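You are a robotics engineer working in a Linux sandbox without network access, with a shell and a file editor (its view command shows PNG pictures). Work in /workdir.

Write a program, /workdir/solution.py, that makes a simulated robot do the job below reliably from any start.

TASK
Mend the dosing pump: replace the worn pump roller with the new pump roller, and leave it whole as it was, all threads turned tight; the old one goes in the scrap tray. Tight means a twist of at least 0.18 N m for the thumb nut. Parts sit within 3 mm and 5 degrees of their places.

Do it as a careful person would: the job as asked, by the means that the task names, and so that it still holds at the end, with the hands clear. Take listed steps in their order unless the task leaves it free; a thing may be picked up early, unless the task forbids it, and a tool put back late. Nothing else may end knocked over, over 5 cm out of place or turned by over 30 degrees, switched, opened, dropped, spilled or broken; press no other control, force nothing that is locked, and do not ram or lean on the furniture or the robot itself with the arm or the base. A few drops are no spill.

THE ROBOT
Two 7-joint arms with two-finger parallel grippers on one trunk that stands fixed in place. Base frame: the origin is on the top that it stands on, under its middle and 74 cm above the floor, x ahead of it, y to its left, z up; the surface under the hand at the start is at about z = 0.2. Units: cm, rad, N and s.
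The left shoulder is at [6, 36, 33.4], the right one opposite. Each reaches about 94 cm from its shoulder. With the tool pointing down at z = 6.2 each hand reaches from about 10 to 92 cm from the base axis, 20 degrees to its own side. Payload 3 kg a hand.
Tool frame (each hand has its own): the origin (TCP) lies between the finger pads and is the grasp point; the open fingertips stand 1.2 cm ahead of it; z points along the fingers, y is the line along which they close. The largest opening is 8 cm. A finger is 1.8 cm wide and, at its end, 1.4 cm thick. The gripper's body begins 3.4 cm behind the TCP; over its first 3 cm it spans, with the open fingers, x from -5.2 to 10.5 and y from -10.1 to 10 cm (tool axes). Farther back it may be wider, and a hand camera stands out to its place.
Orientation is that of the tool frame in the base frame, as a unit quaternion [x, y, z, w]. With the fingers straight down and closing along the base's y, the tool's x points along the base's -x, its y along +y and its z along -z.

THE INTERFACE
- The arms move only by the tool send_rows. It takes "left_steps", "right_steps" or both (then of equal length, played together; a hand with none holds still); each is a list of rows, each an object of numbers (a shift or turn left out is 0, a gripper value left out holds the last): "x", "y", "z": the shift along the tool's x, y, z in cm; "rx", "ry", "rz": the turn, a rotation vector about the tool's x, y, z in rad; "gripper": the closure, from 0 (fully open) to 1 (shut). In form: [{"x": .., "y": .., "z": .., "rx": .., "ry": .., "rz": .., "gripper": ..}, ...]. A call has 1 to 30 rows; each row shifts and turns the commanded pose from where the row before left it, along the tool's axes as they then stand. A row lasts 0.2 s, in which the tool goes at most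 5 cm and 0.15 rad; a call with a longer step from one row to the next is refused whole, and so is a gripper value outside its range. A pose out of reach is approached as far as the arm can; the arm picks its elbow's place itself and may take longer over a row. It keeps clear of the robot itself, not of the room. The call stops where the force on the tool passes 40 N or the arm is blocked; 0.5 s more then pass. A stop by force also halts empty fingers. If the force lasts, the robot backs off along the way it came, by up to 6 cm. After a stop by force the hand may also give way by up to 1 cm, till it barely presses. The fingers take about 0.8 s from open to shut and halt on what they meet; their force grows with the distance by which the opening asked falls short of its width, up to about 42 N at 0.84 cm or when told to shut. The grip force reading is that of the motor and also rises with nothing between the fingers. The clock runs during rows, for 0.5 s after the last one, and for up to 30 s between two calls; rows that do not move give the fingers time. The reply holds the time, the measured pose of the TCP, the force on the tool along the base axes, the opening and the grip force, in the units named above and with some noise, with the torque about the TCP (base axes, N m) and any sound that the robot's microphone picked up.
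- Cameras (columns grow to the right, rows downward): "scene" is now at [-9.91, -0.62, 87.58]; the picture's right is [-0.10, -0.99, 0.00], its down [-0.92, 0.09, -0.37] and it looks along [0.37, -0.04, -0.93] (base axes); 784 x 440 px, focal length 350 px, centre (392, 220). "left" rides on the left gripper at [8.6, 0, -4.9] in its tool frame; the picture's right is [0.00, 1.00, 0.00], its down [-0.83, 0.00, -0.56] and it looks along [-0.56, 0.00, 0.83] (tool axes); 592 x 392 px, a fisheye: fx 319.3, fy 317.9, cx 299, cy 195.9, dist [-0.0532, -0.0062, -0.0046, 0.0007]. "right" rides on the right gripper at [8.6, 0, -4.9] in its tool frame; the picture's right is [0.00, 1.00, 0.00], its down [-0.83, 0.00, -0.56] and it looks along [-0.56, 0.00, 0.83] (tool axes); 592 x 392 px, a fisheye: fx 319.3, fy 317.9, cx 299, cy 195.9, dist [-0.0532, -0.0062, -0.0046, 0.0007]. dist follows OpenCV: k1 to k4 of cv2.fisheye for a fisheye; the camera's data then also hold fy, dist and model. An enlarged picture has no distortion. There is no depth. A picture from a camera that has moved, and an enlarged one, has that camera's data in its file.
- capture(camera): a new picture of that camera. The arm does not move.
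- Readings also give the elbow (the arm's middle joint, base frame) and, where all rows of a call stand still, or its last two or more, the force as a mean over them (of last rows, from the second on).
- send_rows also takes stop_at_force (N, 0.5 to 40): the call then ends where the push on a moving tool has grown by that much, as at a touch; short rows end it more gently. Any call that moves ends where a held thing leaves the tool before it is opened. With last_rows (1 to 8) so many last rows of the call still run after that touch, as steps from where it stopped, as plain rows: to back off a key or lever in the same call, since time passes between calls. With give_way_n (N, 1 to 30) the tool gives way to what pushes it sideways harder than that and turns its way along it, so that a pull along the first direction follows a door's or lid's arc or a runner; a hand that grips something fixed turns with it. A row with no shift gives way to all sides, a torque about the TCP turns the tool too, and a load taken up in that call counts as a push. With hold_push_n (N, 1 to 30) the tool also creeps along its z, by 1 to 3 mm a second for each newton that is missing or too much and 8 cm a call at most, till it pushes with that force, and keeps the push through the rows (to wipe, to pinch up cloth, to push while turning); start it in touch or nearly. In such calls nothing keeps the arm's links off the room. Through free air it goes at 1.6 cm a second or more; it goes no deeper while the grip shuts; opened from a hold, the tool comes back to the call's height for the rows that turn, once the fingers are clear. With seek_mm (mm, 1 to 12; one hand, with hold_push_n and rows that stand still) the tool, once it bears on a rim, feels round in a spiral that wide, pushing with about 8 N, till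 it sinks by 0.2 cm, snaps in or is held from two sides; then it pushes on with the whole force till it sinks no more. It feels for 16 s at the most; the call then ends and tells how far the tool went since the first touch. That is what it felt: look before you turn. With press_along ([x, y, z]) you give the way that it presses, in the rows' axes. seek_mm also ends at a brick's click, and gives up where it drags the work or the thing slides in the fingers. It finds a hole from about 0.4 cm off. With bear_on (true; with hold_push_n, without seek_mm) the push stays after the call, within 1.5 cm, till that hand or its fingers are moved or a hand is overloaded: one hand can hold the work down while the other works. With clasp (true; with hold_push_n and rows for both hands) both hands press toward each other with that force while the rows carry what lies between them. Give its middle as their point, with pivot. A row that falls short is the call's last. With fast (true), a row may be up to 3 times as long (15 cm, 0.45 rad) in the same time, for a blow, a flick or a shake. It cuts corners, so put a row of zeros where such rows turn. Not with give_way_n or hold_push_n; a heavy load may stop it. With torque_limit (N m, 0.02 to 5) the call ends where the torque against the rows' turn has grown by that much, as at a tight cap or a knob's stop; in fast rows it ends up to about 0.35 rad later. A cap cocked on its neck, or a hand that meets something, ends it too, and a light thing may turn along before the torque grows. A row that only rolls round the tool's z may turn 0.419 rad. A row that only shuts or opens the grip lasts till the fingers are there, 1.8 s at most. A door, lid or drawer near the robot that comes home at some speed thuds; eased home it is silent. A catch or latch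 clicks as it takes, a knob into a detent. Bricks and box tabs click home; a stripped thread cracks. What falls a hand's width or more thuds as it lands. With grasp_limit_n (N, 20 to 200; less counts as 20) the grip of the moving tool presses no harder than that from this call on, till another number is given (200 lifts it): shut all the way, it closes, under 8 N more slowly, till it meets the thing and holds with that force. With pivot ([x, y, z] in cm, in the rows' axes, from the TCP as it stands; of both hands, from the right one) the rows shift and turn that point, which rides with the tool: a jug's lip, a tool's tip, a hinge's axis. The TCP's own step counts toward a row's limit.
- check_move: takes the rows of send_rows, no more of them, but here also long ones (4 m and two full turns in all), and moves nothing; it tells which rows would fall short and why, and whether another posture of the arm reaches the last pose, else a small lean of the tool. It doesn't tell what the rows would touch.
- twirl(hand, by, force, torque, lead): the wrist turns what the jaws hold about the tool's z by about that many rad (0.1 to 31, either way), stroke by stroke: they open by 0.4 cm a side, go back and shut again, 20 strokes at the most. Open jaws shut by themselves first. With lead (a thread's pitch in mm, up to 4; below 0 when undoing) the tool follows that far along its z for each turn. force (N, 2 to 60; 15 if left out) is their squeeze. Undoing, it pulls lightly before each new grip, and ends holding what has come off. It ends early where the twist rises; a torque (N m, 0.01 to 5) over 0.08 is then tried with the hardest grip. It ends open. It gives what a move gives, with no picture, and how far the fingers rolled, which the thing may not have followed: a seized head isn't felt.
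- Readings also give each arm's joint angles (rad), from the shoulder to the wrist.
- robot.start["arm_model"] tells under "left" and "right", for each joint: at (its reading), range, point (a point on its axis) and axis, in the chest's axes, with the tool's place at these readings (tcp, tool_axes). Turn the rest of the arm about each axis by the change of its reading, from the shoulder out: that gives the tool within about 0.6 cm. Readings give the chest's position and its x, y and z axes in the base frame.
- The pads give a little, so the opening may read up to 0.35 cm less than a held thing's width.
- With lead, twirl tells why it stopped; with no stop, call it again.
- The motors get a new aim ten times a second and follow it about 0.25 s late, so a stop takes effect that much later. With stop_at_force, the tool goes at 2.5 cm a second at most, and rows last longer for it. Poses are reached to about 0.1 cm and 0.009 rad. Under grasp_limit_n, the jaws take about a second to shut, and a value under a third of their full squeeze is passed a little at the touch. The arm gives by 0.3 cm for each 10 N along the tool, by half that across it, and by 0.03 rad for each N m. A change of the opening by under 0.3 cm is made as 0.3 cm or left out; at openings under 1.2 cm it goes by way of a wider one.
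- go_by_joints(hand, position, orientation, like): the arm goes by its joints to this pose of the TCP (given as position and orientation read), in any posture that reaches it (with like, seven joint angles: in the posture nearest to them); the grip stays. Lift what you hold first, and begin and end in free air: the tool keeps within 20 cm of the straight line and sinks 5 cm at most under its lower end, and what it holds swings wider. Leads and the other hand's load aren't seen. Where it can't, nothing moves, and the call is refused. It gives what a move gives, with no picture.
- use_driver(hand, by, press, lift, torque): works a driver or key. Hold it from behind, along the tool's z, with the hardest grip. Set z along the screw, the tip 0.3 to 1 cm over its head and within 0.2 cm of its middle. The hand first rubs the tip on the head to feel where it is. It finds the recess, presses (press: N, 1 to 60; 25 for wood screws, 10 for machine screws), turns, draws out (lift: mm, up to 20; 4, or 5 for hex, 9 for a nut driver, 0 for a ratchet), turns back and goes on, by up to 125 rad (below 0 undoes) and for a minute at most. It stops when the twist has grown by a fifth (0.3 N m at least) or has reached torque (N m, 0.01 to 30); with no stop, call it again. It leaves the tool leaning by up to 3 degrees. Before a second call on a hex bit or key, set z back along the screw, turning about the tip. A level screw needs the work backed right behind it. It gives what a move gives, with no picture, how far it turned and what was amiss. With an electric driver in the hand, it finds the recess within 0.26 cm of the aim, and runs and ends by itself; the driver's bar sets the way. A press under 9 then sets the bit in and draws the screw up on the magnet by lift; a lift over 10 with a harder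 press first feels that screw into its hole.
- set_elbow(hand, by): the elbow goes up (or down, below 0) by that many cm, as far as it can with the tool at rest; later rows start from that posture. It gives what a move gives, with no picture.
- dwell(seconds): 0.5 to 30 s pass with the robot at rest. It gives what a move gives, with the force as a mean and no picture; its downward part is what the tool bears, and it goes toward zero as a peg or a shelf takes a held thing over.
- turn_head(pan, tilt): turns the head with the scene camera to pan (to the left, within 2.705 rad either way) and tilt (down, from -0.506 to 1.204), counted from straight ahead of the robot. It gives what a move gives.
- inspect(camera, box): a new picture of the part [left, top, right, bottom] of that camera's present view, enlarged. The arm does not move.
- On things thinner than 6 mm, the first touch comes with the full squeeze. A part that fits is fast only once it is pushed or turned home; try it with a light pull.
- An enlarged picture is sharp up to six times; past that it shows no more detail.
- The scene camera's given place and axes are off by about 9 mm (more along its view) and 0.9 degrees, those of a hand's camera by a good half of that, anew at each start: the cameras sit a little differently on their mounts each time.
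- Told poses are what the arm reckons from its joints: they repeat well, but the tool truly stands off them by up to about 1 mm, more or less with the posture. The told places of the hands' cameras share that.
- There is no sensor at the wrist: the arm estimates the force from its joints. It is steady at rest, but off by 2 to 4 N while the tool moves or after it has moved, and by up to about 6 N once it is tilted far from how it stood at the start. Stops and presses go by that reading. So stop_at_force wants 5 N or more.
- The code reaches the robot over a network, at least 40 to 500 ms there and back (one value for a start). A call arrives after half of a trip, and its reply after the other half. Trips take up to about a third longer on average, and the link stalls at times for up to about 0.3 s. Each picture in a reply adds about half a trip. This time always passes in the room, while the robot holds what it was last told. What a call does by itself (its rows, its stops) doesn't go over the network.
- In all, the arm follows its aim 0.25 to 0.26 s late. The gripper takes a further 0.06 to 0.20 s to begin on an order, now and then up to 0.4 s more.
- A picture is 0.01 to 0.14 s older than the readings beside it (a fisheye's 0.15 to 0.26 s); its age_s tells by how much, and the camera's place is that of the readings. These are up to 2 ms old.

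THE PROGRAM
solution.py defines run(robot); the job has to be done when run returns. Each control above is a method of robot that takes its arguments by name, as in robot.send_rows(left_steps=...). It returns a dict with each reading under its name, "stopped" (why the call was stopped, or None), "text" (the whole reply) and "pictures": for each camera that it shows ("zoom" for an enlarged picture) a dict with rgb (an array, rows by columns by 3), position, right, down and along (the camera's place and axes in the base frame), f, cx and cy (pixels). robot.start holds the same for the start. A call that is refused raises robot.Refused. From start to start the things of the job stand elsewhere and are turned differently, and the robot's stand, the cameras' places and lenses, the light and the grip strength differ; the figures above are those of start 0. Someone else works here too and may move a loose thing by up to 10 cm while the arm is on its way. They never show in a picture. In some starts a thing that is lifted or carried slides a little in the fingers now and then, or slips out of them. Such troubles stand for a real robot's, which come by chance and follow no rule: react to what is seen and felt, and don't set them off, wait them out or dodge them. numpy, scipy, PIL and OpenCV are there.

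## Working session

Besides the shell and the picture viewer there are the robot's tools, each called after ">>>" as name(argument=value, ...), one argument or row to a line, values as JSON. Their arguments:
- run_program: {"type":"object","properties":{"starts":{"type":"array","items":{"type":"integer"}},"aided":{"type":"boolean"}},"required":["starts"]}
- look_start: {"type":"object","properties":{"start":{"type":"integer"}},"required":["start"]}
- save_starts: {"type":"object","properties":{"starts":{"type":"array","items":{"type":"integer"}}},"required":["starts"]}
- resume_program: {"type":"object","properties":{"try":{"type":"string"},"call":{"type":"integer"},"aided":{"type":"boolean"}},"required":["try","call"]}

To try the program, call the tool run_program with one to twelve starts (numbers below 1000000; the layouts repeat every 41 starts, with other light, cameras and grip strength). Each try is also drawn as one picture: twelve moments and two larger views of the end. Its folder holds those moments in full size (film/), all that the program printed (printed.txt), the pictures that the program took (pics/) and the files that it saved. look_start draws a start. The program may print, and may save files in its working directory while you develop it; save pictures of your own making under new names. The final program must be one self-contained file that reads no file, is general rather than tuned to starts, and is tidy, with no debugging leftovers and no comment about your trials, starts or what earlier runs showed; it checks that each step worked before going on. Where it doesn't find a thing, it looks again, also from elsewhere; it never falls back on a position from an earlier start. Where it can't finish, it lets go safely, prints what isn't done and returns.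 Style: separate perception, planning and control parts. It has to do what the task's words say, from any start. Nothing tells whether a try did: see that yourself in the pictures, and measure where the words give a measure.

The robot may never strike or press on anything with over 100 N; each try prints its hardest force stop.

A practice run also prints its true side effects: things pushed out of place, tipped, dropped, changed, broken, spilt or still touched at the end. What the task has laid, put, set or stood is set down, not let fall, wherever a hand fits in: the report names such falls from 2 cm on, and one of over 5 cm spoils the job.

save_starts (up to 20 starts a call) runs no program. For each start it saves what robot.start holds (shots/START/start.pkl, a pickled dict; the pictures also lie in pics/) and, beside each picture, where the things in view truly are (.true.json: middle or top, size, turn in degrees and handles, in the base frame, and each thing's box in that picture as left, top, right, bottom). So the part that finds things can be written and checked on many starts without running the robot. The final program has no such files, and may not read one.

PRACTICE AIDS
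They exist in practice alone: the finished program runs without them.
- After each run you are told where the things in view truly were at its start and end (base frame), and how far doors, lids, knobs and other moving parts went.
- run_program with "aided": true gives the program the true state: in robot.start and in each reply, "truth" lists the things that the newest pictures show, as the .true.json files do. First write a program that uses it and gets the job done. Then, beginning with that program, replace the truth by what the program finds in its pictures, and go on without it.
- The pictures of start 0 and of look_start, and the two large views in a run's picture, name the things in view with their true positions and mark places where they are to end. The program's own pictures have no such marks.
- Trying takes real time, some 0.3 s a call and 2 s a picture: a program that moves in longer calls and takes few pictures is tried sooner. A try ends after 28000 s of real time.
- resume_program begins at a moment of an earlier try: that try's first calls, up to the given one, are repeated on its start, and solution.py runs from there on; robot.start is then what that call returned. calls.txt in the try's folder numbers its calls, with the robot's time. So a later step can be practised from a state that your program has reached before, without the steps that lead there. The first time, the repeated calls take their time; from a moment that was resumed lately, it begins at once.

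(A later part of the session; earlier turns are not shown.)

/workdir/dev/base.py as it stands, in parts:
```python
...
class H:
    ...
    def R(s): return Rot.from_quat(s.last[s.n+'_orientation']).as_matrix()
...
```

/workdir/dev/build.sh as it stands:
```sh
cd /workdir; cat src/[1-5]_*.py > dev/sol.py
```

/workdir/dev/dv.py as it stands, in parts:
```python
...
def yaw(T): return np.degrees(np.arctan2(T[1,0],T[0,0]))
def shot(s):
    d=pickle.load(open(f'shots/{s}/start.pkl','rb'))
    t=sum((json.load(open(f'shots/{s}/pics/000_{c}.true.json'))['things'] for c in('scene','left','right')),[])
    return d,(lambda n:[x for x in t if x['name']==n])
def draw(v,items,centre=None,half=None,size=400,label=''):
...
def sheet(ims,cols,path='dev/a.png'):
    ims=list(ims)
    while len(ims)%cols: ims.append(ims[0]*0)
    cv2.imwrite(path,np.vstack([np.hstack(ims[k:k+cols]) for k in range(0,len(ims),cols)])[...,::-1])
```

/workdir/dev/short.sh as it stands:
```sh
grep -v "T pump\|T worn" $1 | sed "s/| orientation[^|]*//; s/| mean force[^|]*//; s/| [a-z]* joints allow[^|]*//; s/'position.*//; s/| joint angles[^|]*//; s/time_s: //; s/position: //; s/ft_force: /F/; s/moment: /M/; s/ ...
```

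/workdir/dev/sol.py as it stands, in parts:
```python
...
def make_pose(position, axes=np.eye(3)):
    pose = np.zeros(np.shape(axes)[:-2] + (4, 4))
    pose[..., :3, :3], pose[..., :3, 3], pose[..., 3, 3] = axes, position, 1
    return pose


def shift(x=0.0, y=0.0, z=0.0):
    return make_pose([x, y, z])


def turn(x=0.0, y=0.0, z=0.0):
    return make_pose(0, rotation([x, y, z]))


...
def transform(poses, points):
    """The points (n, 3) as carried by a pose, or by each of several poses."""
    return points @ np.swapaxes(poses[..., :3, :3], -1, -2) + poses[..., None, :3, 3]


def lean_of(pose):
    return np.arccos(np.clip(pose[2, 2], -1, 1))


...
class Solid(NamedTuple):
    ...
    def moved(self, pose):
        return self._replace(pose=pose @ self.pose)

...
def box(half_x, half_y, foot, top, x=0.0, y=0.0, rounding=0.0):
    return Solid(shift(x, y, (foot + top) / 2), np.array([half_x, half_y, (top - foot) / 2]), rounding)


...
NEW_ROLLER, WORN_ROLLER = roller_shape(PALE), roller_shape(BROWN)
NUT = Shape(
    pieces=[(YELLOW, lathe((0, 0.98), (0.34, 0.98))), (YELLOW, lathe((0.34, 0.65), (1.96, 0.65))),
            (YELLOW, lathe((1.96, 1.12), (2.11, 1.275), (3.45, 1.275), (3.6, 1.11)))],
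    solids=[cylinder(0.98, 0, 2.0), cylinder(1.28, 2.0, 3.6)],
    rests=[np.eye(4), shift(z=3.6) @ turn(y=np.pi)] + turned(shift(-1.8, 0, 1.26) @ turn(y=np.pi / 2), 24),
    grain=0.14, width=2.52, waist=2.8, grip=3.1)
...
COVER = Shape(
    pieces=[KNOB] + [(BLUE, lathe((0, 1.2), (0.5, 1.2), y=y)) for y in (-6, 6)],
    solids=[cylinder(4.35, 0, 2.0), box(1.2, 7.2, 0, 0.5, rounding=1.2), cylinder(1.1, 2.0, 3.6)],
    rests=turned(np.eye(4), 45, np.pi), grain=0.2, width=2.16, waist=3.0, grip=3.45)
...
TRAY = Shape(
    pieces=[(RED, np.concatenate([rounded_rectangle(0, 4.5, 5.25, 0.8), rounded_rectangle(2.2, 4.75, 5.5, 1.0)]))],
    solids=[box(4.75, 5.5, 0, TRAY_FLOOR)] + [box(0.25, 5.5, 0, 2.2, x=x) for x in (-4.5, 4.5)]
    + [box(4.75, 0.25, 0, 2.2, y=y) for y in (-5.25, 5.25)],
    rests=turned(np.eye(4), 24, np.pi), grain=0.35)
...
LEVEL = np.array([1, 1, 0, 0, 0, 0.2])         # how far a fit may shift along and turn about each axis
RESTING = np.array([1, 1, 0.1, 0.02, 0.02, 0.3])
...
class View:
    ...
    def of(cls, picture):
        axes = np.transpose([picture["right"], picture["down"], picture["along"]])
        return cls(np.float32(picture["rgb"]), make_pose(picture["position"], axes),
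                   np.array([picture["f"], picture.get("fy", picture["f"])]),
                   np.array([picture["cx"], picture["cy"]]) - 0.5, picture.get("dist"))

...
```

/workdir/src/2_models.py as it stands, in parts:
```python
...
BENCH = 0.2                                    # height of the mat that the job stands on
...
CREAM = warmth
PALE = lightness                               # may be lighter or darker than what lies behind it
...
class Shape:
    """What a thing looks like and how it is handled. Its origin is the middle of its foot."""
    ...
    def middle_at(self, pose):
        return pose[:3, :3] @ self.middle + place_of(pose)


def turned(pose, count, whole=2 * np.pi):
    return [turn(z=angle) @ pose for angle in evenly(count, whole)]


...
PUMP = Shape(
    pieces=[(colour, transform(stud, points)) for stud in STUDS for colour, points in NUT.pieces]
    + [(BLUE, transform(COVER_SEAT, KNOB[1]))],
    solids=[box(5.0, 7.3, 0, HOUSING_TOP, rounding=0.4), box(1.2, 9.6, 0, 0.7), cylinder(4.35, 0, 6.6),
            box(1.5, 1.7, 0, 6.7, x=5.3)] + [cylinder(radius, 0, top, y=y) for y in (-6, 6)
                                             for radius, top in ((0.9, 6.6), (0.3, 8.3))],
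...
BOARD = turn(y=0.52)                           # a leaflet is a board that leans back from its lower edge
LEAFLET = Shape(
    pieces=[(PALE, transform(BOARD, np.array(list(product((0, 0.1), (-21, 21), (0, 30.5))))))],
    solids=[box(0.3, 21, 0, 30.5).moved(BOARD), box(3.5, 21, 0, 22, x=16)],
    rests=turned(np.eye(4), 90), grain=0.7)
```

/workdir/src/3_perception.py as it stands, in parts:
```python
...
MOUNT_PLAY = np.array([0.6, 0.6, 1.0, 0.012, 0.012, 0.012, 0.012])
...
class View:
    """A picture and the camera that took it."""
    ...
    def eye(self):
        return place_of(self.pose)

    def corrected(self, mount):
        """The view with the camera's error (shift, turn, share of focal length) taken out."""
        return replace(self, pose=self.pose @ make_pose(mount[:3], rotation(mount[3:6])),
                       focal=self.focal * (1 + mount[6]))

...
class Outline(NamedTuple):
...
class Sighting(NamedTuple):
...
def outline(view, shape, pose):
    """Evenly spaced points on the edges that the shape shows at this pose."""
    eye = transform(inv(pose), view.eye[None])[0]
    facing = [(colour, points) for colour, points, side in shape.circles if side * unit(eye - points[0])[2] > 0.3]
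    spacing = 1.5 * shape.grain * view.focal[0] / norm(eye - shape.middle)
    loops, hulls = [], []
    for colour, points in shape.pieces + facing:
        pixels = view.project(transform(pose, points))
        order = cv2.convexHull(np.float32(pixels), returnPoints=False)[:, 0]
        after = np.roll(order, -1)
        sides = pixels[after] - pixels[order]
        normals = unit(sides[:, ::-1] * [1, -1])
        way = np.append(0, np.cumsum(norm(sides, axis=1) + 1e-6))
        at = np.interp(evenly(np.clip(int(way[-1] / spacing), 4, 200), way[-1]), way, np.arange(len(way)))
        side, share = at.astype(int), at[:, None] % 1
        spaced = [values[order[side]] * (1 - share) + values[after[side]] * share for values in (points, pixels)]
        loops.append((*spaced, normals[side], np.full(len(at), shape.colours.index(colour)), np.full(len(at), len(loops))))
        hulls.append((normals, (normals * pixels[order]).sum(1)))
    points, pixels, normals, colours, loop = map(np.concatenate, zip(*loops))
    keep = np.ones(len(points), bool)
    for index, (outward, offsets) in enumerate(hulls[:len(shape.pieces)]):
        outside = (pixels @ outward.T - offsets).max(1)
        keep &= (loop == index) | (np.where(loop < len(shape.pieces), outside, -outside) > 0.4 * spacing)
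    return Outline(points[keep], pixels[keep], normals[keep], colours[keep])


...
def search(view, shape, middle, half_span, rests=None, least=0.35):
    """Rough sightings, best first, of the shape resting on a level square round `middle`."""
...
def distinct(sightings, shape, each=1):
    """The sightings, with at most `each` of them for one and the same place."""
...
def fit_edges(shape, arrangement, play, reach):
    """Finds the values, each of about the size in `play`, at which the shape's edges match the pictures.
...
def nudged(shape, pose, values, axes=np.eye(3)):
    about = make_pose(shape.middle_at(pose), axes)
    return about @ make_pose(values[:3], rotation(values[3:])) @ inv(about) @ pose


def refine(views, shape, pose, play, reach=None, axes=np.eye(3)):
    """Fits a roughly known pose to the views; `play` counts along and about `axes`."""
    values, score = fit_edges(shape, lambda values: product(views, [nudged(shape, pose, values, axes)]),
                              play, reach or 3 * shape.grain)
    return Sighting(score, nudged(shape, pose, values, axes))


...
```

```bash
cd /workdir; sed -i 's/pieces=\[(PALE, transform(BOARD/pieces=[(CREAM, transform(BOARD/' src/2_models.py; sh dev/build.sh
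cat > dev/t2.py <<'E'
from dv import *
ims=[]
for s in range(30):
    d,g=shot(s); v=View.of(d['pictures']['scene']); c=g('pump cover')[0]
    P=refine([v],PUMP,search(v,PUMP,np.array([*c['centre'][:2],BENCH]),8)[0].pose,LEVEL).pose; v.pose[:2,3]-=P[:2,3]-c['centre'][:2]; P=make_pose([*c['centre'][:2],0.2])@turn(z=np.radians(c['yaw']+90))
    t0=time.time()
    S=[x for x in search(v,LEAFLET,P[:3,3],65,rests=[turn(z=np.radians(yaw(P))+a+b) for a in np.linspace(-.6,.6,19) for b in(0,np.pi)],least=0.25) if (inv(x.pose)@P)[0,3]<10]
    S=list(islice(distinct(S,LEAFLET),4)); R=[refine([v],LEAFLET,x.pose,LEVEL) for x in S]
    out=f'{s} {time.time()-t0:.0f}s'
    if g('dosing pump leaflet'):
        c=g('dosing pump leaflet')[0]; T=make_pose([*c['centre'][:2],0.2])@turn(z=np.radians(c['yaw']+90))@shift(-9.65); D=inv(T)@R[0].pose; out+=f' e{D[:2,3]} {yaw(D):.0f}'
    for x,r in zip(S,R): D=inv(P)@r.pose; out+=f' | {x.score:.2f} {r.score:.2f} {D[:2,3].round()} {yaw(D):.0f}'
    print(out)
E
python dev/t2.py
```

```text
0 3s e[ 0.22 -0.03] -2 | 0.65 0.54 [14. -1.] 1 | 0.45 0.38 [ 21. -58.] -1 | 0.32 0.16 [-6.  2.] -171 | 0.32 0.27 [ 14. -29.] 1
1 3s e[ 0.97 -0.69] 6 | 0.44 0.30 [13.  3.] -2 | 0.39 0.36 [ 23. -60.] 0 | 0.31 0.15 [ -2. -13.] -170
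2 3s e[ 16.43 -68.19] 6 | 0.36 0.31 [ 23. -59.] -0 | 0.32 0.20 [-17.  19.] -164 | 0.32 0.28 [13. -1.] -7 | 0.28 0.22 [-21. -25.] 146
3 3s e[0.2  0.07] -1 | 0.51 0.43 [17.  8.] 0 | 0.39 0.34 [ 22. -58.] -1 | 0.27 0.08 [ 46. -14.] -14 | 0.25 0.07 [  2. -31.] 164
4 3s e[ 0.76 -1.38] 0 | 0.35 0.25 [15.  2.] 0 | 0.26 0.22 [-6. -1.] -153 | 0.26 0.24 [ 24. -59.] 0
5 3s e[  2.35 -62.16] -3 | 0.48 0.38 [ 22. -57.] 0 | 0.46 0.34 [16.  4.] 4 | 0.33 0.12 [-6.  3.] -151 | 0.27 0.07 [ 46. -42.] 5
6 3s e[  4.25 -62.72] 3 | 0.49 0.27 [ 18. -57.] -1 | 0.46 0.26 [19.  6.] -4 | 0.31 0.10 [  6. -10.] 153 | 0.27 0.21 [ -9. -47.] -180
7 3s e[0.31 0.1 ] 0 | 0.55 0.54 [17. -1.] 4 | 0.54 0.50 [ 23. -59.] 0 | 0.33 0.09 [-10.  -1.] -150 | 0.33 0.18 [  2. -32.] -161
8 3s e[0.19 0.06] -1 | 0.63 0.48 [16.  5.] -8 | 0.61 0.43 [ 22. -58.] -0 | 0.32 0.15 [-4.  1.] -167 | 0.32 0.13 [  3. -32.] -170
9 3s e[-0.32  0.54] -2 | 0.65 0.57 [14.  6.] -3 | 0.33 0.28 [14. 33.] 1 | 0.32 0.26 [ 13. -21.] -1 | 0.32 0.16 [ 16. -55.] 24
10 3s e[-0.05  0.29] -0 | 0.61 0.58 [17.  3.] -8 | 0.44 0.38 [ 22. -58.] -0 | 0.39 0.16 [-3. -0.] -171 | 0.34 0.21 [ 15. -25.] -2
11 3s e[ 0.31 -0.24] -0 | 0.59 0.50 [12.  5.] -1 | 0.47 0.43 [ 23. -59.] -0 | 0.31 0.12 [  5. -13.] 174 | 0.28 0.15 [ 16. -22.] 1
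12 3s e[ 0.75 -0.21] 1 | 0.56 0.38 [18.  3.] -0 | 0.45 0.37 [ 23. -59.] 0 | 0.32 0.10 [-6.  4.] -161 | 0.30 0.10 [  5. -19.] -149
13 3s | 0.39 0.40 [11. 10.] -5 | 0.34 0.26 [ 23. -58.] 0 | 0.32 0.13 [-3. -2.] -160 | 0.31 0.16 [ 15. -18.] 0
14 3s e[0.23 0.06] 2 | 0.52 0.50 [18.  2.] 5 | 0.48 0.46 [ 24. -58.] 1 | 0.26 0.20 [17. 30.] 1 | 0.26 0.16 [ -8. -40.] -179
15 3s e[-0.3  -0.06] 0 | 0.61 0.52 [18. 10.] -2 | 0.48 0.47 [ 23. -58.] 1 | 0.28 0.12 [  8. -18.] -167
16 3s e[-0.03 -0.2 ] 1 | 0.68 0.56 [13. -2.] 19 | 0.45 0.43 [ 23. -58.] 1 | 0.33 0.13 [-3. -3.] -165 | 0.31 0.19 [15. 28.] 1
17 3s e[ 1.57 -0.11] -3 | 0.50 0.34 [20.  6.] -1 | 0.41 0.34 [ 23. -60.] -0 | 0.35 0.17 [ 5. 47.] -0 | 0.30 0.19 [ 10. -14.] -154
18 3s e[  5.94 -67.23] -5 | 0.63 0.50 [ 23. -59.] -0 | 0.54 0.51 [12.  7.] 5 | 0.35 0.17 [-6.  6.] -174 | 0.28 0.18 [ -8. -31.] 178
19 3s e[ 0.34 -0.38] 1 | 0.62 0.54 [17. -3.] 2 | 0.36 0.37 [ 23. -59.] 0 | 0.32 0.17 [ 4. 38.] 0 | 0.31 0.16 [ 16. -30.] -6
20 3s e[ 0.77 -0.35] -0 | 0.61 0.48 [20.  5.] -2 | 0.47 0.47 [ 22. -59.] -1 | 0.33 0.14 [ -7. -16.] 170 | 0.29 0.19 [ 5. 30.] -1
21 3s e[0.11 0.08] -0 | 0.55 0.42 [13.  0.] 12 | 0.40 0.35 [ 22. -58.] -1 | 0.35 0.16 [ 15. -26.] 0 | 0.32 0.11 [-7.  0.] -175
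22 3s e[ 0.3  -0.11] 0 | 0.39 0.35 [12. -0.] 14 | 0.37 0.35 [ 23. -58.] 0 | 0.32 0.13 [ -1. -32.] -156 | 0.31 0.08 [-14.  -1.] -147
23 3s e[  6.95 -67.07] -0 | 0.70 0.65 [ 22. -58.] -0 | 0.47 0.38 [15.  9.] -0 | 0.30 0.16 [-15. -36.] 142 | 0.29 0.20 [  2. -11.] 143
24 3s e[ 0.28 -0.49] 1 | 0.65 0.49 [10. -3.] 6 | 0.45 0.39 [ 23. -59.] 1 | 0.29 0.15 [-3. -2.] -161 | 0.27 0.13 [ 4. 43.] 1
25 3s e[ 0.56 -0.14] 0 | 0.52 0.40 [15.  4.] -14 | 0.31 0.33 [ 23. -59.] 0 | 0.27 0.20 [ 3. 28.] 0 | 0.26 0.11 [  5. -19.] -149
26 3s e[ -6.07 -63.39] -14 | 0.55 0.48 [ 22. -60.] 0 | 0.55 0.42 [13.  3.] 14 | 0.32 0.14 [-5. -1.] -178 | 0.28 0.13 [ 16. -22.] 1
27 3s e[ 0.44 -0.58] -0 | 0.48 0.39 [19. -2.] 2 | 0.37 0.34 [ 22. -59.] -1 | 0.26 0.15 [ 17. -28.] -6
28 3s e[ 10.08 -58.24] 3 | 0.65 0.59 [ 22. -60.] -1 | 0.54 0.43 [17. -0.] -5 | 0.25 0.15 [ -1. -18.] -18 | 0.25 0.12 [ 4. 28.] -1
29 3s e[ 16.2  -64.87] 2 | 0.56 0.42 [ 23. -60.] -0 | 0.52 0.55 [9. 6.] -2 | 0.32 0.13 [ -9. -28.] 180 | 0.29 0.13 [-8.  4.] -178
```

```bash
cd /workdir; python - <<'E'
p='src/2_models.py'; s=open(p).read()
a=s.index("LEAFLET = Shape(")
s=s[:a]+'''SHEET = transform(BOARD, np.array(list(product([0], (-21, 21), (0, 30.5)))))
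LEAFLET = Shape(
    pieces=[(CREAM, SHEET)], circles=[(PALE, SHEET, 1)],
    solids=[box(0.3, 21, 0, 30.5).moved(BOARD), box(3.5, 21, 0, 22, x=16)],
    rests=turned(np.eye(4), 120), grain=0.5)


'''
open(p,'w').write(s)
p='src/3_perception.py'; s=open(p).read()
s=s.replace("""        keep &= (loop == index) | (np.where(loop < len(shape.pieces), outside, -outside) > 0.4 * spacing)
""","""        alike = (colours == shape.colours.index(shape.pieces[index][0])) & (loop != index)
        keep &= np.where(loop < len(shape.pieces), (loop == index) | (outside > 0.4 * spacing), ~alike | (outside < -0.4 * spacing))
""")
open(p,'w').write(s)
E
sh dev/build.sh; sed -i 's/P\[:3,3\],65/P[:3,3],26/; s/\[0,3\]<10/[0,3]<-6/; s/-.6,.6,19/-.6,.6,25/' dev/t2.py; python dev/t2.py
```

```text
0 2s e[0.33 0.04] -2 | 0.69 0.68 [14. -1.] 1 | 0.27 0.41 [ 14. -28.] -1 | 0.27 0.32 [15. 27.] -2 | 0.25 0.24 [-12.  13.] 174
1 2s e[ 0.59 -0.49] 0 | 0.55 0.53 [13.  3.] -8 | 0.25 0.26 [-23.   9.] -180
2 2s e[ 0.43 -0.04] -0 | 0.45 0.55 [14. 11.] -6 | 0.25 0.23 [-17.  19.] -164
3 2s e[0.2  0.05] -1 | 0.57 0.55 [17.  8.] 0 | 0.31 0.22 [-23.  14.] -178
4 2s e[0.79 0.17] 0 | 0.36 0.45 [15.  4.] 0 | 0.29 0.27 [ 15. -23.] 1
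5 2s e[-0.56 -0.49] 2 | 0.56 0.52 [16.  4.] 5 | 0.25 0.30 [ 16. -22.] 1
6 2s e[ 0.6  -0.31] 0 | 0.45 0.41 [19.  5.] -4 | 0.32 0.30 [-23.   8.] -180 | 0.27 0.31 [ 18. -22.] -1
7 2s e[ 0.37 -0.05] -0 | 0.64 0.63 [17. -1.] 4 | 0.28 0.34 [-21.  13.] -179
8 2s e[0.22 0.07] -1 | 0.71 0.60 [16.  5.] -8 | 0.32 0.29 [-20.  14.] 180
9 2s e[-0.01  0.37] -0 | 0.59 0.59 [15.  6.] -1 | 0.28 0.28 [-22.  13.] -177
10 2s e[-0.09  0.3 ] -1 | 0.65 0.73 [17.  3.] -9 | 0.31 0.34 [ 15. -26.] -1 | 0.30 0.24 [-12.  12.] 175
11 2s e[ 0.37 -0.27] -0 | 0.66 0.67 [12.  5.] -1 | 0.28 0.27 [-8. 13.] 180
12 2s e[ 0.76 -0.26] 0 | 0.56 0.55 [18.  3.] -1
13 2s | 0.54 0.64 [11. 10.] -5 | 0.33 0.35 [-21.  21.] -180
14 2s e[0.2  0.04] 2 | 0.63 0.67 [18.  2.] 5 | 0.29 0.29 [-23.   8.] -179
15 3s e[-0.24  0.05] 0 | 0.62 0.70 [19. 10.] -2 | 0.28 0.27 [-22.   3.] -179 | 0.25 0.25 [ -8. -27.] -180
16 3s e[-0.05 -0.19] 1 | 0.68 0.71 [13. -2.] 19 | 0.27 0.22 [-12.  12.] 175 | 0.26 0.29 [ 17. -28.] 3 | 0.26 0.26 [15. 28.] 0
17 2s e[ 1.05 -0.34] -1 | 0.44 0.47 [19.  6.] 1 | 0.28 0.31 [-22.  13.] -180
18 2s e[ 0.49 -0.28] -0 | 0.61 0.64 [12.  7.] 5 | 0.28 0.30 [-21.  14.] 180
19 2s e[ 0.38 -0.38] 1 | 0.66 0.65 [17. -3.] 2 | 0.36 0.32 [-21.  25.] -180 | 0.29 0.30 [17. 25.] -1
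20 2s e[ 0.83 -0.38] -0 | 0.64 0.62 [20.  5.] -2 | 0.28 0.28 [-8.  4.] -179
21 2s e[0.09 0.18] -0 | 0.56 0.54 [13.  0.] 12 | 0.29 0.32 [ 16. -27.] 2 | 0.29 0.30 [-20.  14.] 180
22 2s e[ 0.32 -0.06] 0 | 0.52 0.53 [12. -0.] 14 | 0.28 0.22 [-7. -2.] -169
23 2s e[0.25 0.12] -0 | 0.47 0.49 [15.  9.] -0 | 0.26 0.30 [ 14. -18.] -4
24 2s e[ 0.36 -0.6 ] 1 | 0.65 0.61 [10. -3.] 6 | 0.29 0.25 [-12.  13.] 176
25 2s e[ 0.62 -0.14] 0 | 0.55 0.56 [15.  4.] -14 | 0.30 0.28 [-18.  12.] 174
26 2s e[ 0.26 -0.39] 0 | 0.55 0.59 [13.  3.] 14 | 0.32 0.31 [-21.  14.] 180
27 2s e[ 0.49 -0.57] -0 | 0.60 0.61 [19. -2.] 2 | 0.27 0.26 [ -9. -27.] 179 | 0.25 0.25 [-20.  17.] -156
28 2s e[ 0.61 -0.57] -1 | 0.61 0.46 [17. -2.] -5 | 0.31 0.29 [-23. -10.] 180
29 2s e[ 0.42 -0.2 ] -0 | 0.69 0.66 [9. 6.] -2 | 0.25 0.21 [-23.   9.] -178
```

```bash
cd /workdir; python - <<'E'
p='src/2_models.py'; s=open(p).read()
s=s.replace("pieces=[(CREAM, SHEET)], circles=[(PALE, SHEET, 1)],","pieces=[(CREAM, SHEET), (PALE, SHEET)],")
open(p,'w').write(s)
p='src/3_perception.py'; s=open(p).read()
a=s.index("        alike = "); b=s.index("    return Outline(points[keep]")
s=s[:a]+'''        apart = (loop == index) | (colours != shape.colours.index(shape.pieces[index][0]))
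        keep &= np.where(loop < len(shape.pieces), apart | (outside > 0.4 * spacing), outside < -0.4 * spacing)
'''+s[b:]
s+='''def calibrate(views, pump):
    """The error of a hand's camera, and the closed pump, from views of it that differ in their turn."""
    def arrangement(values):
        return [(view.corrected(values[:7]), nudged(PUMP, pump, values[7:])) for view in views]

    values, score = max((fit_edges(PUMP, arrangement, np.append(MOUNT_PLAY, LEVEL), reach) for reach in (1.0, 2.5)),
                        key=lambda fit: fit[1])
    return values[:7], Sighting(score, nudged(PUMP, pump, values[7:]))


'''
open(p,'w').write(s)
E
sh dev/build.sh
cat >> dev/dv.py <<'E'
def tr(e,name):
    t=e['truth']; t=t['things'] if isinstance(t,dict) else t
    return [x for x in t if x['name']==name]
E
cat > dev/t3.py <<'E'
from dv import *
np.set_printoptions(precision=3)
rng=np.random.default_rng(0)
for run,c in (('006_start0',(26,10.5)),('007_start0',(26,10.5)),('007_start16',(26,10.5)),('007_start22',(31,10.5)),('007_start28',(31,35.5))):
    L=pickle.load(open(f'runs/{run}/log.pkl','rb')); A=[View.of(e['pic']) for e in L if e['tag']=='cal']
    for k in range(4):
        V=A if k==0 or len(A)==3 else [A[i] for i in rng.choice(len(A),4,replace=False)]
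        dm=np.r_[rng.normal(size=3)*0.6,0,0,0,0]*(k>0); V=[v.corrected(dm) for v in V]
        t0=time.time(); s=search(V[0],PUMP,np.array([*c,BENCH]),4); t1=time.time()
        if not s: print('none',V[0].eye); continue
        m,P=calibrate(V,s[0].pose); print(run,len(V),f'{s[0].score:.2f} {P.score:.2f}',m+dm,P.pose[:2,3]-c,f'{yaw(P.pose):.2f} {t1-t0:.1f} {time.time()-t1:.1f}s')
E
python dev/t3.py
```

```text
006_start0 13 0.78 0.92 [-0.286 -0.298  1.348 -0.003  0.001  0.008  0.002] [0.001 0.051] -0.08 0.2 0.7s
006_start0 4 0.73 0.92 [-0.308 -0.251  1.341  0.     0.002  0.005  0.003] [0.018 0.046] 0.14 0.2 0.2s
006_start0 4 0.91 0.92 [-0.292 -0.234  1.296  0.001  0.002  0.009  0.005] [-0.021  0.054] -0.16 0.2 0.2s
006_start0 4 0.58 0.11 [-0.04   0.787 -0.372 -0.     0.001  0.001  0.   ] [-2.321 -4.621] 66.97 0.4 0.2s
007_start0 3 0.75 0.94 [-0.285 -0.242  1.316  0.001  0.002  0.002  0.004] [-0.005  0.055] 0.27 0.4 0.2s
007_start0 3 0.77 0.94 [-0.303 -0.245  1.307  0.001  0.003  0.001  0.005] [-0.006  0.055] 0.35 0.4 0.2s
007_start0 3 0.80 0.94 [-0.279 -0.255  1.316 -0.     0.001  0.002  0.004] [-0.006  0.055] 0.26 0.4 0.2s
007_start0 3 0.73 0.93 [-0.287 -0.231  1.317  0.002  0.002  0.002  0.004] [-0.005  0.055] 0.29 0.4 0.2s
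007_start16 3 0.92 0.90 [ 0.646 -0.372  0.278  0.003 -0.004 -0.006 -0.001] [-0.025  0.07 ] -0.23 0.4 0.2s
007_start16 3 0.72 0.91 [ 0.665 -0.35   0.237  0.004 -0.005 -0.004  0.001] [-0.025  0.07 ] -0.31 0.2 0.2s
007_start16 3 0.90 0.90 [ 0.687 -0.351  0.289  0.004 -0.007 -0.003 -0.002] [-0.025  0.072] -0.42 0.3 0.2s
007_start16 3 0.90 0.90 [ 0.646 -0.375  0.307  0.003 -0.004 -0.005 -0.003] [-0.026  0.069] -0.28 0.4 0.2s
007_start22 3 0.86 0.93 [-0.309 -0.012  0.934  0.008 -0.002 -0.001  0.002] [0.124 0.092] 0.08 0.4 0.2s
007_start22 3 0.87 0.93 [-0.291 -0.033  0.925  0.007 -0.004 -0.     0.002] [0.124 0.092] 0.06 0.4 0.2s
007_start22 3 0.87 0.93 [-0.288 -0.039  0.936  0.006 -0.004  0.     0.002] [0.123 0.093] 0.02 0.4 0.2s
007_start22 3 0.65 0.94 [-0.288  0.003  0.897  0.009 -0.004 -0.     0.004] [0.123 0.091] 0.06 0.2 0.2s
007_start28 3 0.79 0.87 [ 0.689  0.225  0.846  0.007 -0.006 -0.007  0.002] [-0.124  0.048] 0.39 0.3 0.2s
007_start28 3 0.87 0.87 [ 0.72   0.224  0.857  0.007 -0.009 -0.005  0.001] [-0.125  0.047] 0.22 0.3 0.2s
007_start28 3 0.84 0.87 [ 0.688  0.237  0.854  0.008 -0.006 -0.007  0.001] [-0.126  0.046] 0.39 0.4 0.2s
007_start28 3 0.91 0.87 [ 0.701  0.213  0.856  0.006 -0.007 -0.007  0.002] [-0.124  0.047] 0.34 0.7 0.2s
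```

```bash
cd /workdir; cat > dev/t4.py <<'E'
from dv import *
ims=[]
for run,c,todo in (('007_start22',(31,10.5),[(10,NUT,'thumb nut'),(18,NUT,'thumb nut'),(20,NUT,'thumb nut'),(23,COVER,'pump cover'),(22,COVER,'pump cover'),(24,WORN_ROLLER,'worn pump roller'),(31,WORN_ROLLER,'worn pump roller'),(1,NEW_ROLLER,'pump roller'),(7,NEW_ROLLER,'pump roller'),(24,NEW_ROLLER,'pump roller'),(30,TRAY,'doser scrap'),(31,TRAY,'doser scrap'),(19,COVER,'pump cover')]),('007_start0',(26,10.5),[(0,NEW_ROLLER,'pump roller'),(1,NEW_ROLLER,'pump roller'),(3,NEW_ROLLER,'pump roller'),(10,NEW_ROLLER,'pump roller'),(19,COVER,'pump cover')])):
    L=pickle.load(open(f'runs/{run}/log.pkl','rb')); V=[View.of(e['pic']) for e in L if e['tag']=='cal']
    m,P=calibrate(V,search(V[0],PUMP,np.array([*c,BENCH]),4)[0].pose)
    for i,sh,name in todo:
        v=View.of(L[i]['pic']).corrected(m); ts=[x for x in tr(L[i],name) if sh is not NEW_ROLLER or x['centre'][2]<4]
        fl=5.8 if i==24 and sh is WORN_ROLLER else 6.8 if i==19 else 0.55 if sh is WORN_ROLLER else BENCH
        t0=time.time(); S=list(islice(distinct(search(v,sh,np.array([*L[i]['state']['right_position'][:2],fl]),20),sh,2),6)); t1=time.time()
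        R=sorted([(refine([v],sh,s.pose,RESTING),s.score) for s in S],key=lambda r:-r[0].score)
        out=f'{i} {name} {t1-t0:.1f}s'
        for r,s0 in R[:4]:
            mid=sh.middle_at(r.pose); e=min((mid-x.get('centre',x.get('top')) for x in ts),key=norm,default=mid)
            out+=f' | {s0:.2f} {r.score:.2f} {e} {np.degrees(lean_of(r.pose)):.0f}'
        print(out)
        if R: ims.append(draw(v,[(sh,R[0][0].pose)],size=280,label=i))
sheet(ims,6)
E
python dev/t4.py
```

```text
10 thumb nut 1.4s | 0.96 0.92 [0.11 0.1  0.05] 0 | 0.86 0.43 [ 0.06 -0.61 -0.53] 90 | 0.50 0.27 [20.92 -7.3   0.02] 180 | 0.42 0.25 [21.26 -7.42  0.01] 180
18 thumb nut 0.8s | 0.92 0.93 [ 0.2   0.05 -0.01] 90 | 0.87 0.93 [ 0.2   0.05 -0.01] 90 | 0.43 0.42 [ 0.11 -1.91 -0.04] 90 | 0.46 0.18 [ 0.64 -3.8   0.  ] 180
20 thumb nut 0.8s | 0.74 0.91 [ 0.17  0.08 -0.06] 90 | 0.96 0.90 [ 0.17  0.08 -0.06] 90 | 0.40 0.43 [ 0.08 -1.87 -0.06] 90
23 pump cover 2.3s | 0.82 0.87 [ 0.19  0.06 -0.04] 1 | 0.93 0.87 [ 0.19  0.06 -0.04] 1 | 0.35 0.38 [  2.48 -11.42  -0.01] 0 | 0.36 0.38 [ -1.7  -11.6   -0.01] 0
22 pump cover 4.6s | 0.94 0.86 [ 0.19  0.06 -0.01] 0 | 0.84 0.86 [ 0.18  0.06 -0.01] 0 | 0.36 0.54 [ 4.97  9.72 -0.02] 0 | 0.38 0.45 [ 5.88 -7.82 -0.02] 0
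24 worn pump roller 1.1s | 0.87 0.78 [0.12 0.08 0.01] 0 | 0.70 0.50 [ 0.5   0.12 -0.11] 90 | 0.55 0.41 [-0.92 -8.19 -0.1 ] 90 | 0.56 0.39 [ 5.19  8.98 -0.08] 90
31 worn pump roller 0.5s | 0.65 0.60 [ 0.14  0.1  -0.03] 0 | 0.49 0.34 [ 8.47  8.57 -0.16] 90 | 0.46 0.33 [ 8.69  8.62 -0.16] 90 | 0.45 0.31 [ 4.69  0.45 -0.15] 90
1 pump roller 1.0s | 0.64 0.80 [ 32.94 -17.27   0.1 ] 90 | 0.60 0.79 [ 32.94 -17.28   0.1 ] 90 | 0.65 0.67 [  9.5  -18.81   0.1 ] 90 | 0.55 0.37 [ 13.26 -10.18   0.1 ] 90
7 pump roller 1.7s | 0.79 0.82 [0.18 0.09 0.17] 1 | 0.58 0.55 [ 0.19 -0.17  0.09] 90 | 0.51 0.44 [ 10.17 -19.33   0.1 ] 90 | 0.50 0.39 [  2.83 -21.03   0.1 ] 90
24 pump roller 1.5s | 0.65 0.72 [ 0.06 -0.01  0.18] 1 | 0.57 0.56 [  9.82 -22.02   0.1 ] 90 | 0.66 0.56 [ 12.76 -17.74   0.1 ] 90 | 0.68 0.53 [12.76 -2.57  0.09] 90
30 doser scrap 0.2s | 0.85 0.83 [-0.14  0.01  0.64] 0 | 0.92 0.82 [0.04 0.29 0.66] 0
31 doser scrap 0.2s | 0.91 0.84 [-0.13  0.01  0.63] 0 | 0.86 0.83 [-0.15 -0.    0.63] 0
19 pump cover 7.3s | 0.76 0.74 [ 0.15  0.07 -0.01] 0 | 0.85 0.73 [ 0.15  0.07 -0.  ] 0 | 0.43 0.31 [ 8.06 -0.04 -0.  ] 0 | 0.39 0.30 [ 8.07 -0.36 -0.  ] 0
0 pump roller 1.1s | 0.55 0.57 [ 29.91 -14.01  -0.11] 90 | 0.60 0.54 [14.22 -0.82 -0.1 ] 90 | 0.69 0.43 [14.24 -6.77 -0.1 ] 90 | 0.52 0.42 [14.23 -6.68 -0.1 ] 90
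1 pump roller 1.1s | 0.57 0.80 [ 32.45 -12.96  -0.09] 90 | 0.55 0.61 [ 32.37 -12.82  -0.09] 90 | 0.68 0.49 [  8.68 -12.49  -0.1 ] 90 | 0.56 0.37 [12.53 -3.6  -0.1 ] 90
3 pump roller 1.5s | 0.68 0.68 [ 15.45 -19.7   -0.09] 90 | 0.72 0.60 [ 15.38 -19.67  -0.1 ] 90 | 0.70 0.60 [ 8.46  4.27 -0.1 ] 90 | 0.69 0.58 [ 8.46  4.27 -0.1 ] 90
10 pump roller 2.8s | 0.60 0.54 [23.79 -1.   -0.09] 90 | 0.58 0.54 [23.79 -1.   -0.09] 90 | 0.55 0.43 [39.27 -0.86 -0.08] 90 | 0.54 0.35 [25.26 -9.79 -0.09] 90
19 pump cover 7.9s | 0.75 0.71 [-0.04  0.12  0.  ] 0 | 0.84 0.71 [-0.05  0.12  0.  ] 0
```

View /workdir/dev/a.png

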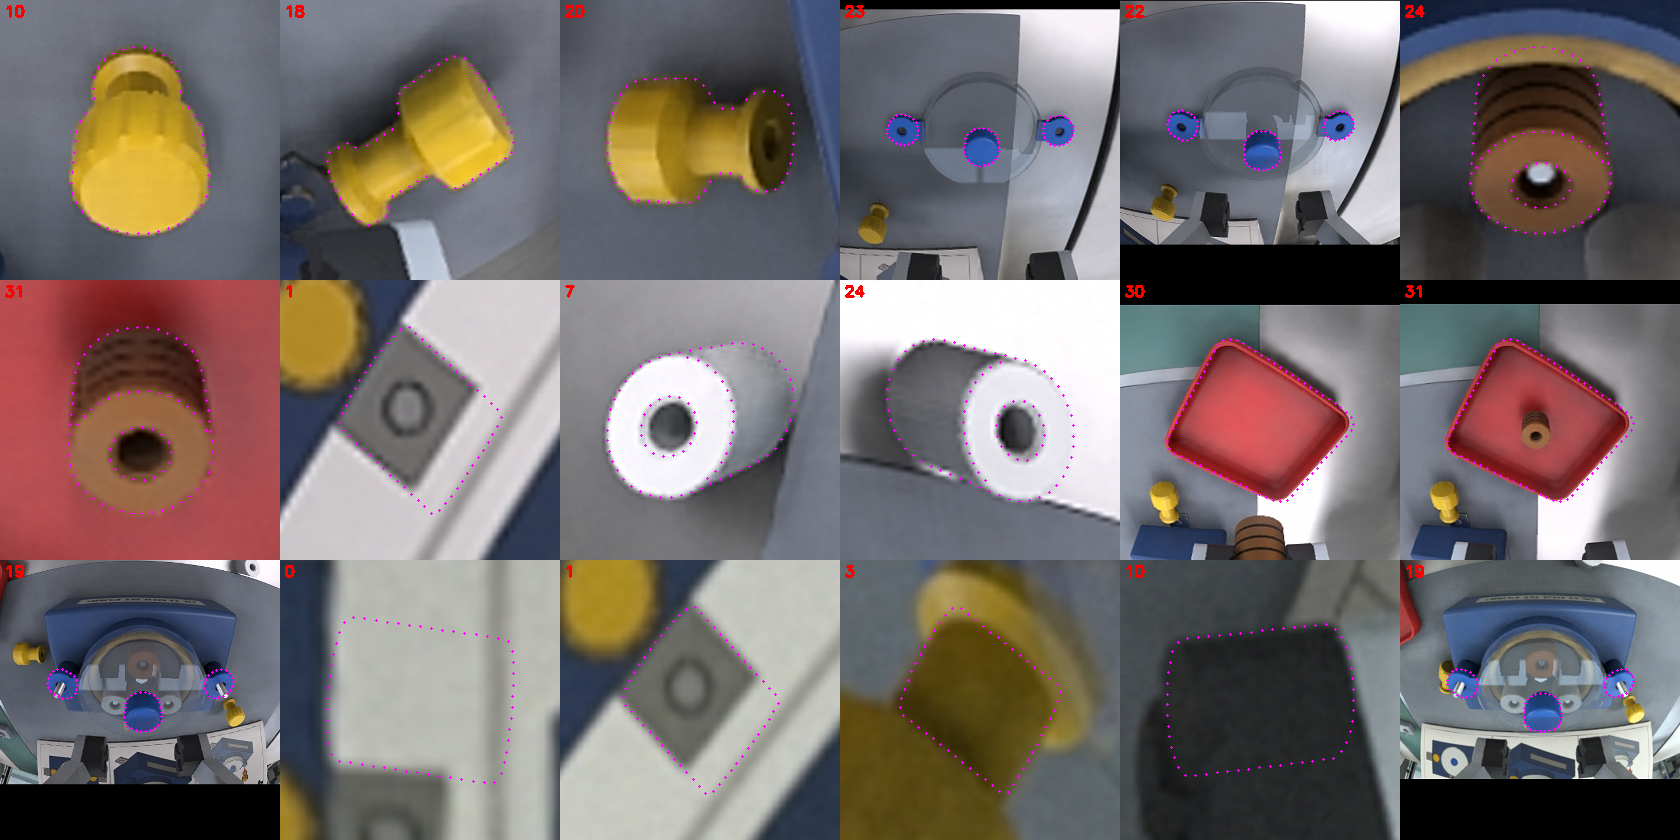

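```bash
cd /workdir; grep -h "twirl" -A1 runs/00[4-7]*/out.txt runs/00[4-7]*/printed.txt 2>/dev/null | cut -c1-700 | sed 's/| orientation[^|]*//' | head -24; grep -h "left the" runs/007_start22/out.txt | cut -c1-500
```

```text
>> twirl {'hand': 'right', 'by': -20, 'force': 25, 'lead': -1.0} []
   time_s: 99.0 | position: [26.01, 16.43, 11.87] | ft_force: [1.1, -0.1, -1.1] | moment: [0.02, 0.06, -0.15] | width: 2.46 | grip_force: 23.6 | joint angles: [0.182, 0.709, 1.044, 2.126, -0.88, 0.822, -3.381] | fingers rolled: -11.519 | strokes: 4 | stopped: it has come off its thread and is still held
--
>> twirl {'hand': 'right', 'by': -20, 'force': 25, 'lead': -1.0} []
   time_s: 188.7 | position: [26.01, 4.46, 11.68] | ft_force: [0.6, -0.8, -1.5] | moment: [-0.02, 0.01, -0.1] | width: 2.46 | grip_force: 24.3 | joint angles: [-0.194, 0.463, 1.208, 2.506, -0.808, 0.623, -3.548] | fingers rolled: -8.552 | strokes: 3 | stopped: it has come off its thread and is still held
--
>> twirl {'hand': 'right', 'by': -20, 'force': 25, 'lead': -1.0} []
   time_s: 103.0 | position: [25.94, 16.47, 11.81] | ft_force: [-0.1, 0.1, -0.3] | moment: [-0.1, -0.04, 0.02] | width: 2.5 | grip_force: 22.5 | joint angles: [0.192, 0.703, 1.033, 2.122, -0.866, 0.819, -3.379] | fingers rolled: -11.519 | strokes: 4 | stopped: it has come off its thread and is still held
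--
>> twirl {'hand': 'right', 'by': -20, 'force': 25, 'lead': -1.0} []
   time_s: 197.1 | position: [26.01, 4.5, 11.72] | ft_force: [1.6, 1.9, 0.0] | moment: [-0.41, 0.13, -0.06] | width: 2.46 | grip_force: 22.2 | joint angles: [-0.192, 0.456, 1.206, 2.51, -0.796, 0.614, -3.56] | fingers rolled: -8.552 | strokes: 3 | stopped: it has come off its thread and is still held
--
>> twirl {'hand': 'right', 'by': -20, 'force': 25, 'lead': -1.0} []
   time_s: 107.8 | position: [31.0, 16.55, 11.78] | ft_force: [0.0, 0.2, -0.7] | moment: [-0.06, -0.13, 0.05] | width: 2.46 | grip_force: 21.8 | joint angles: [0.169, 0.735, 0.998, 2.047, -0.862, 0.846, -3.375] | fingers rolled: -11.519 | strokes: 4 | stopped: it has come off its thread and is still held
--
>> twirl {'hand': 'right', 'by': -20, 'force': 25, 'lead': -1.0} []
   time_s: 222.0 | position: [30.98, 4.55, 11.77] | ft_force: [1.1, 1.8, 0.1] | moment: [-0.26, 0.09, 0.1] | width: 2.46 | grip_force: 23.5 | joint angles: [-0.098, 0.407, 1.045, 2.447, -0.674, 0.581, -3.461] | fingers rolled: -11.519 | strokes: 4 | stopped: it has come off its thread and is still held
--
>> twirl {'hand': 'left', 'by': -20, 'force': 25, 'lead': -1.0} []
   time_s: 101.7 | position: [31.01, 41.48, 11.7] | ft_force: [-0.1, 0.8, -1.3] | moment: [-0.12, -0.09, 0.01] | width: 2.51 | grip_force: 23.8 | joint angles: [-1.051, 0.14, 0.916, 2.639, 2.876, -0.429, 1.677] | fingers rolled: -10.996 | strokes: 4 | stopped: it has come off its thread and is still held
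--
>> twirl {'hand': 'left', 'by': 6.3, 'force': 20, 'lead': 1.0, 'torque': 0.3} []
   time_s: 144.2 | position: [31.02, 41.47, 11.31] | ft_force: [-0.5, -0.3, -0.8] | mean force: [-0.66, -0.19, -0.67] | moment: [0.0, -0.12, 0.0] | width: 3.91 | grip_force: 0.1 | joint angles: [-1.213, 0.206, 1.138, 2.656, 2.683, -0.44, -1.253] | fingers rolled: 6.301 | strokes: 3
--
   time_s: 228.6 | position: [38.43, -0.8, 11.23] | orientation: [0.916, -0.402, -0.001, 0.0] | ft_force: [1.0, 0.9, 0.9] | moment: [-0.14, -0.05, 0.12] | width: 0.75 | grip_force: 0.0 | joint angles: [0.494, 0.218, 0.312, 2.471, -0.143, 0.468, -1.384] | stopped (right hand): the held thing left the tool; the commanded pose is now the measured one
```

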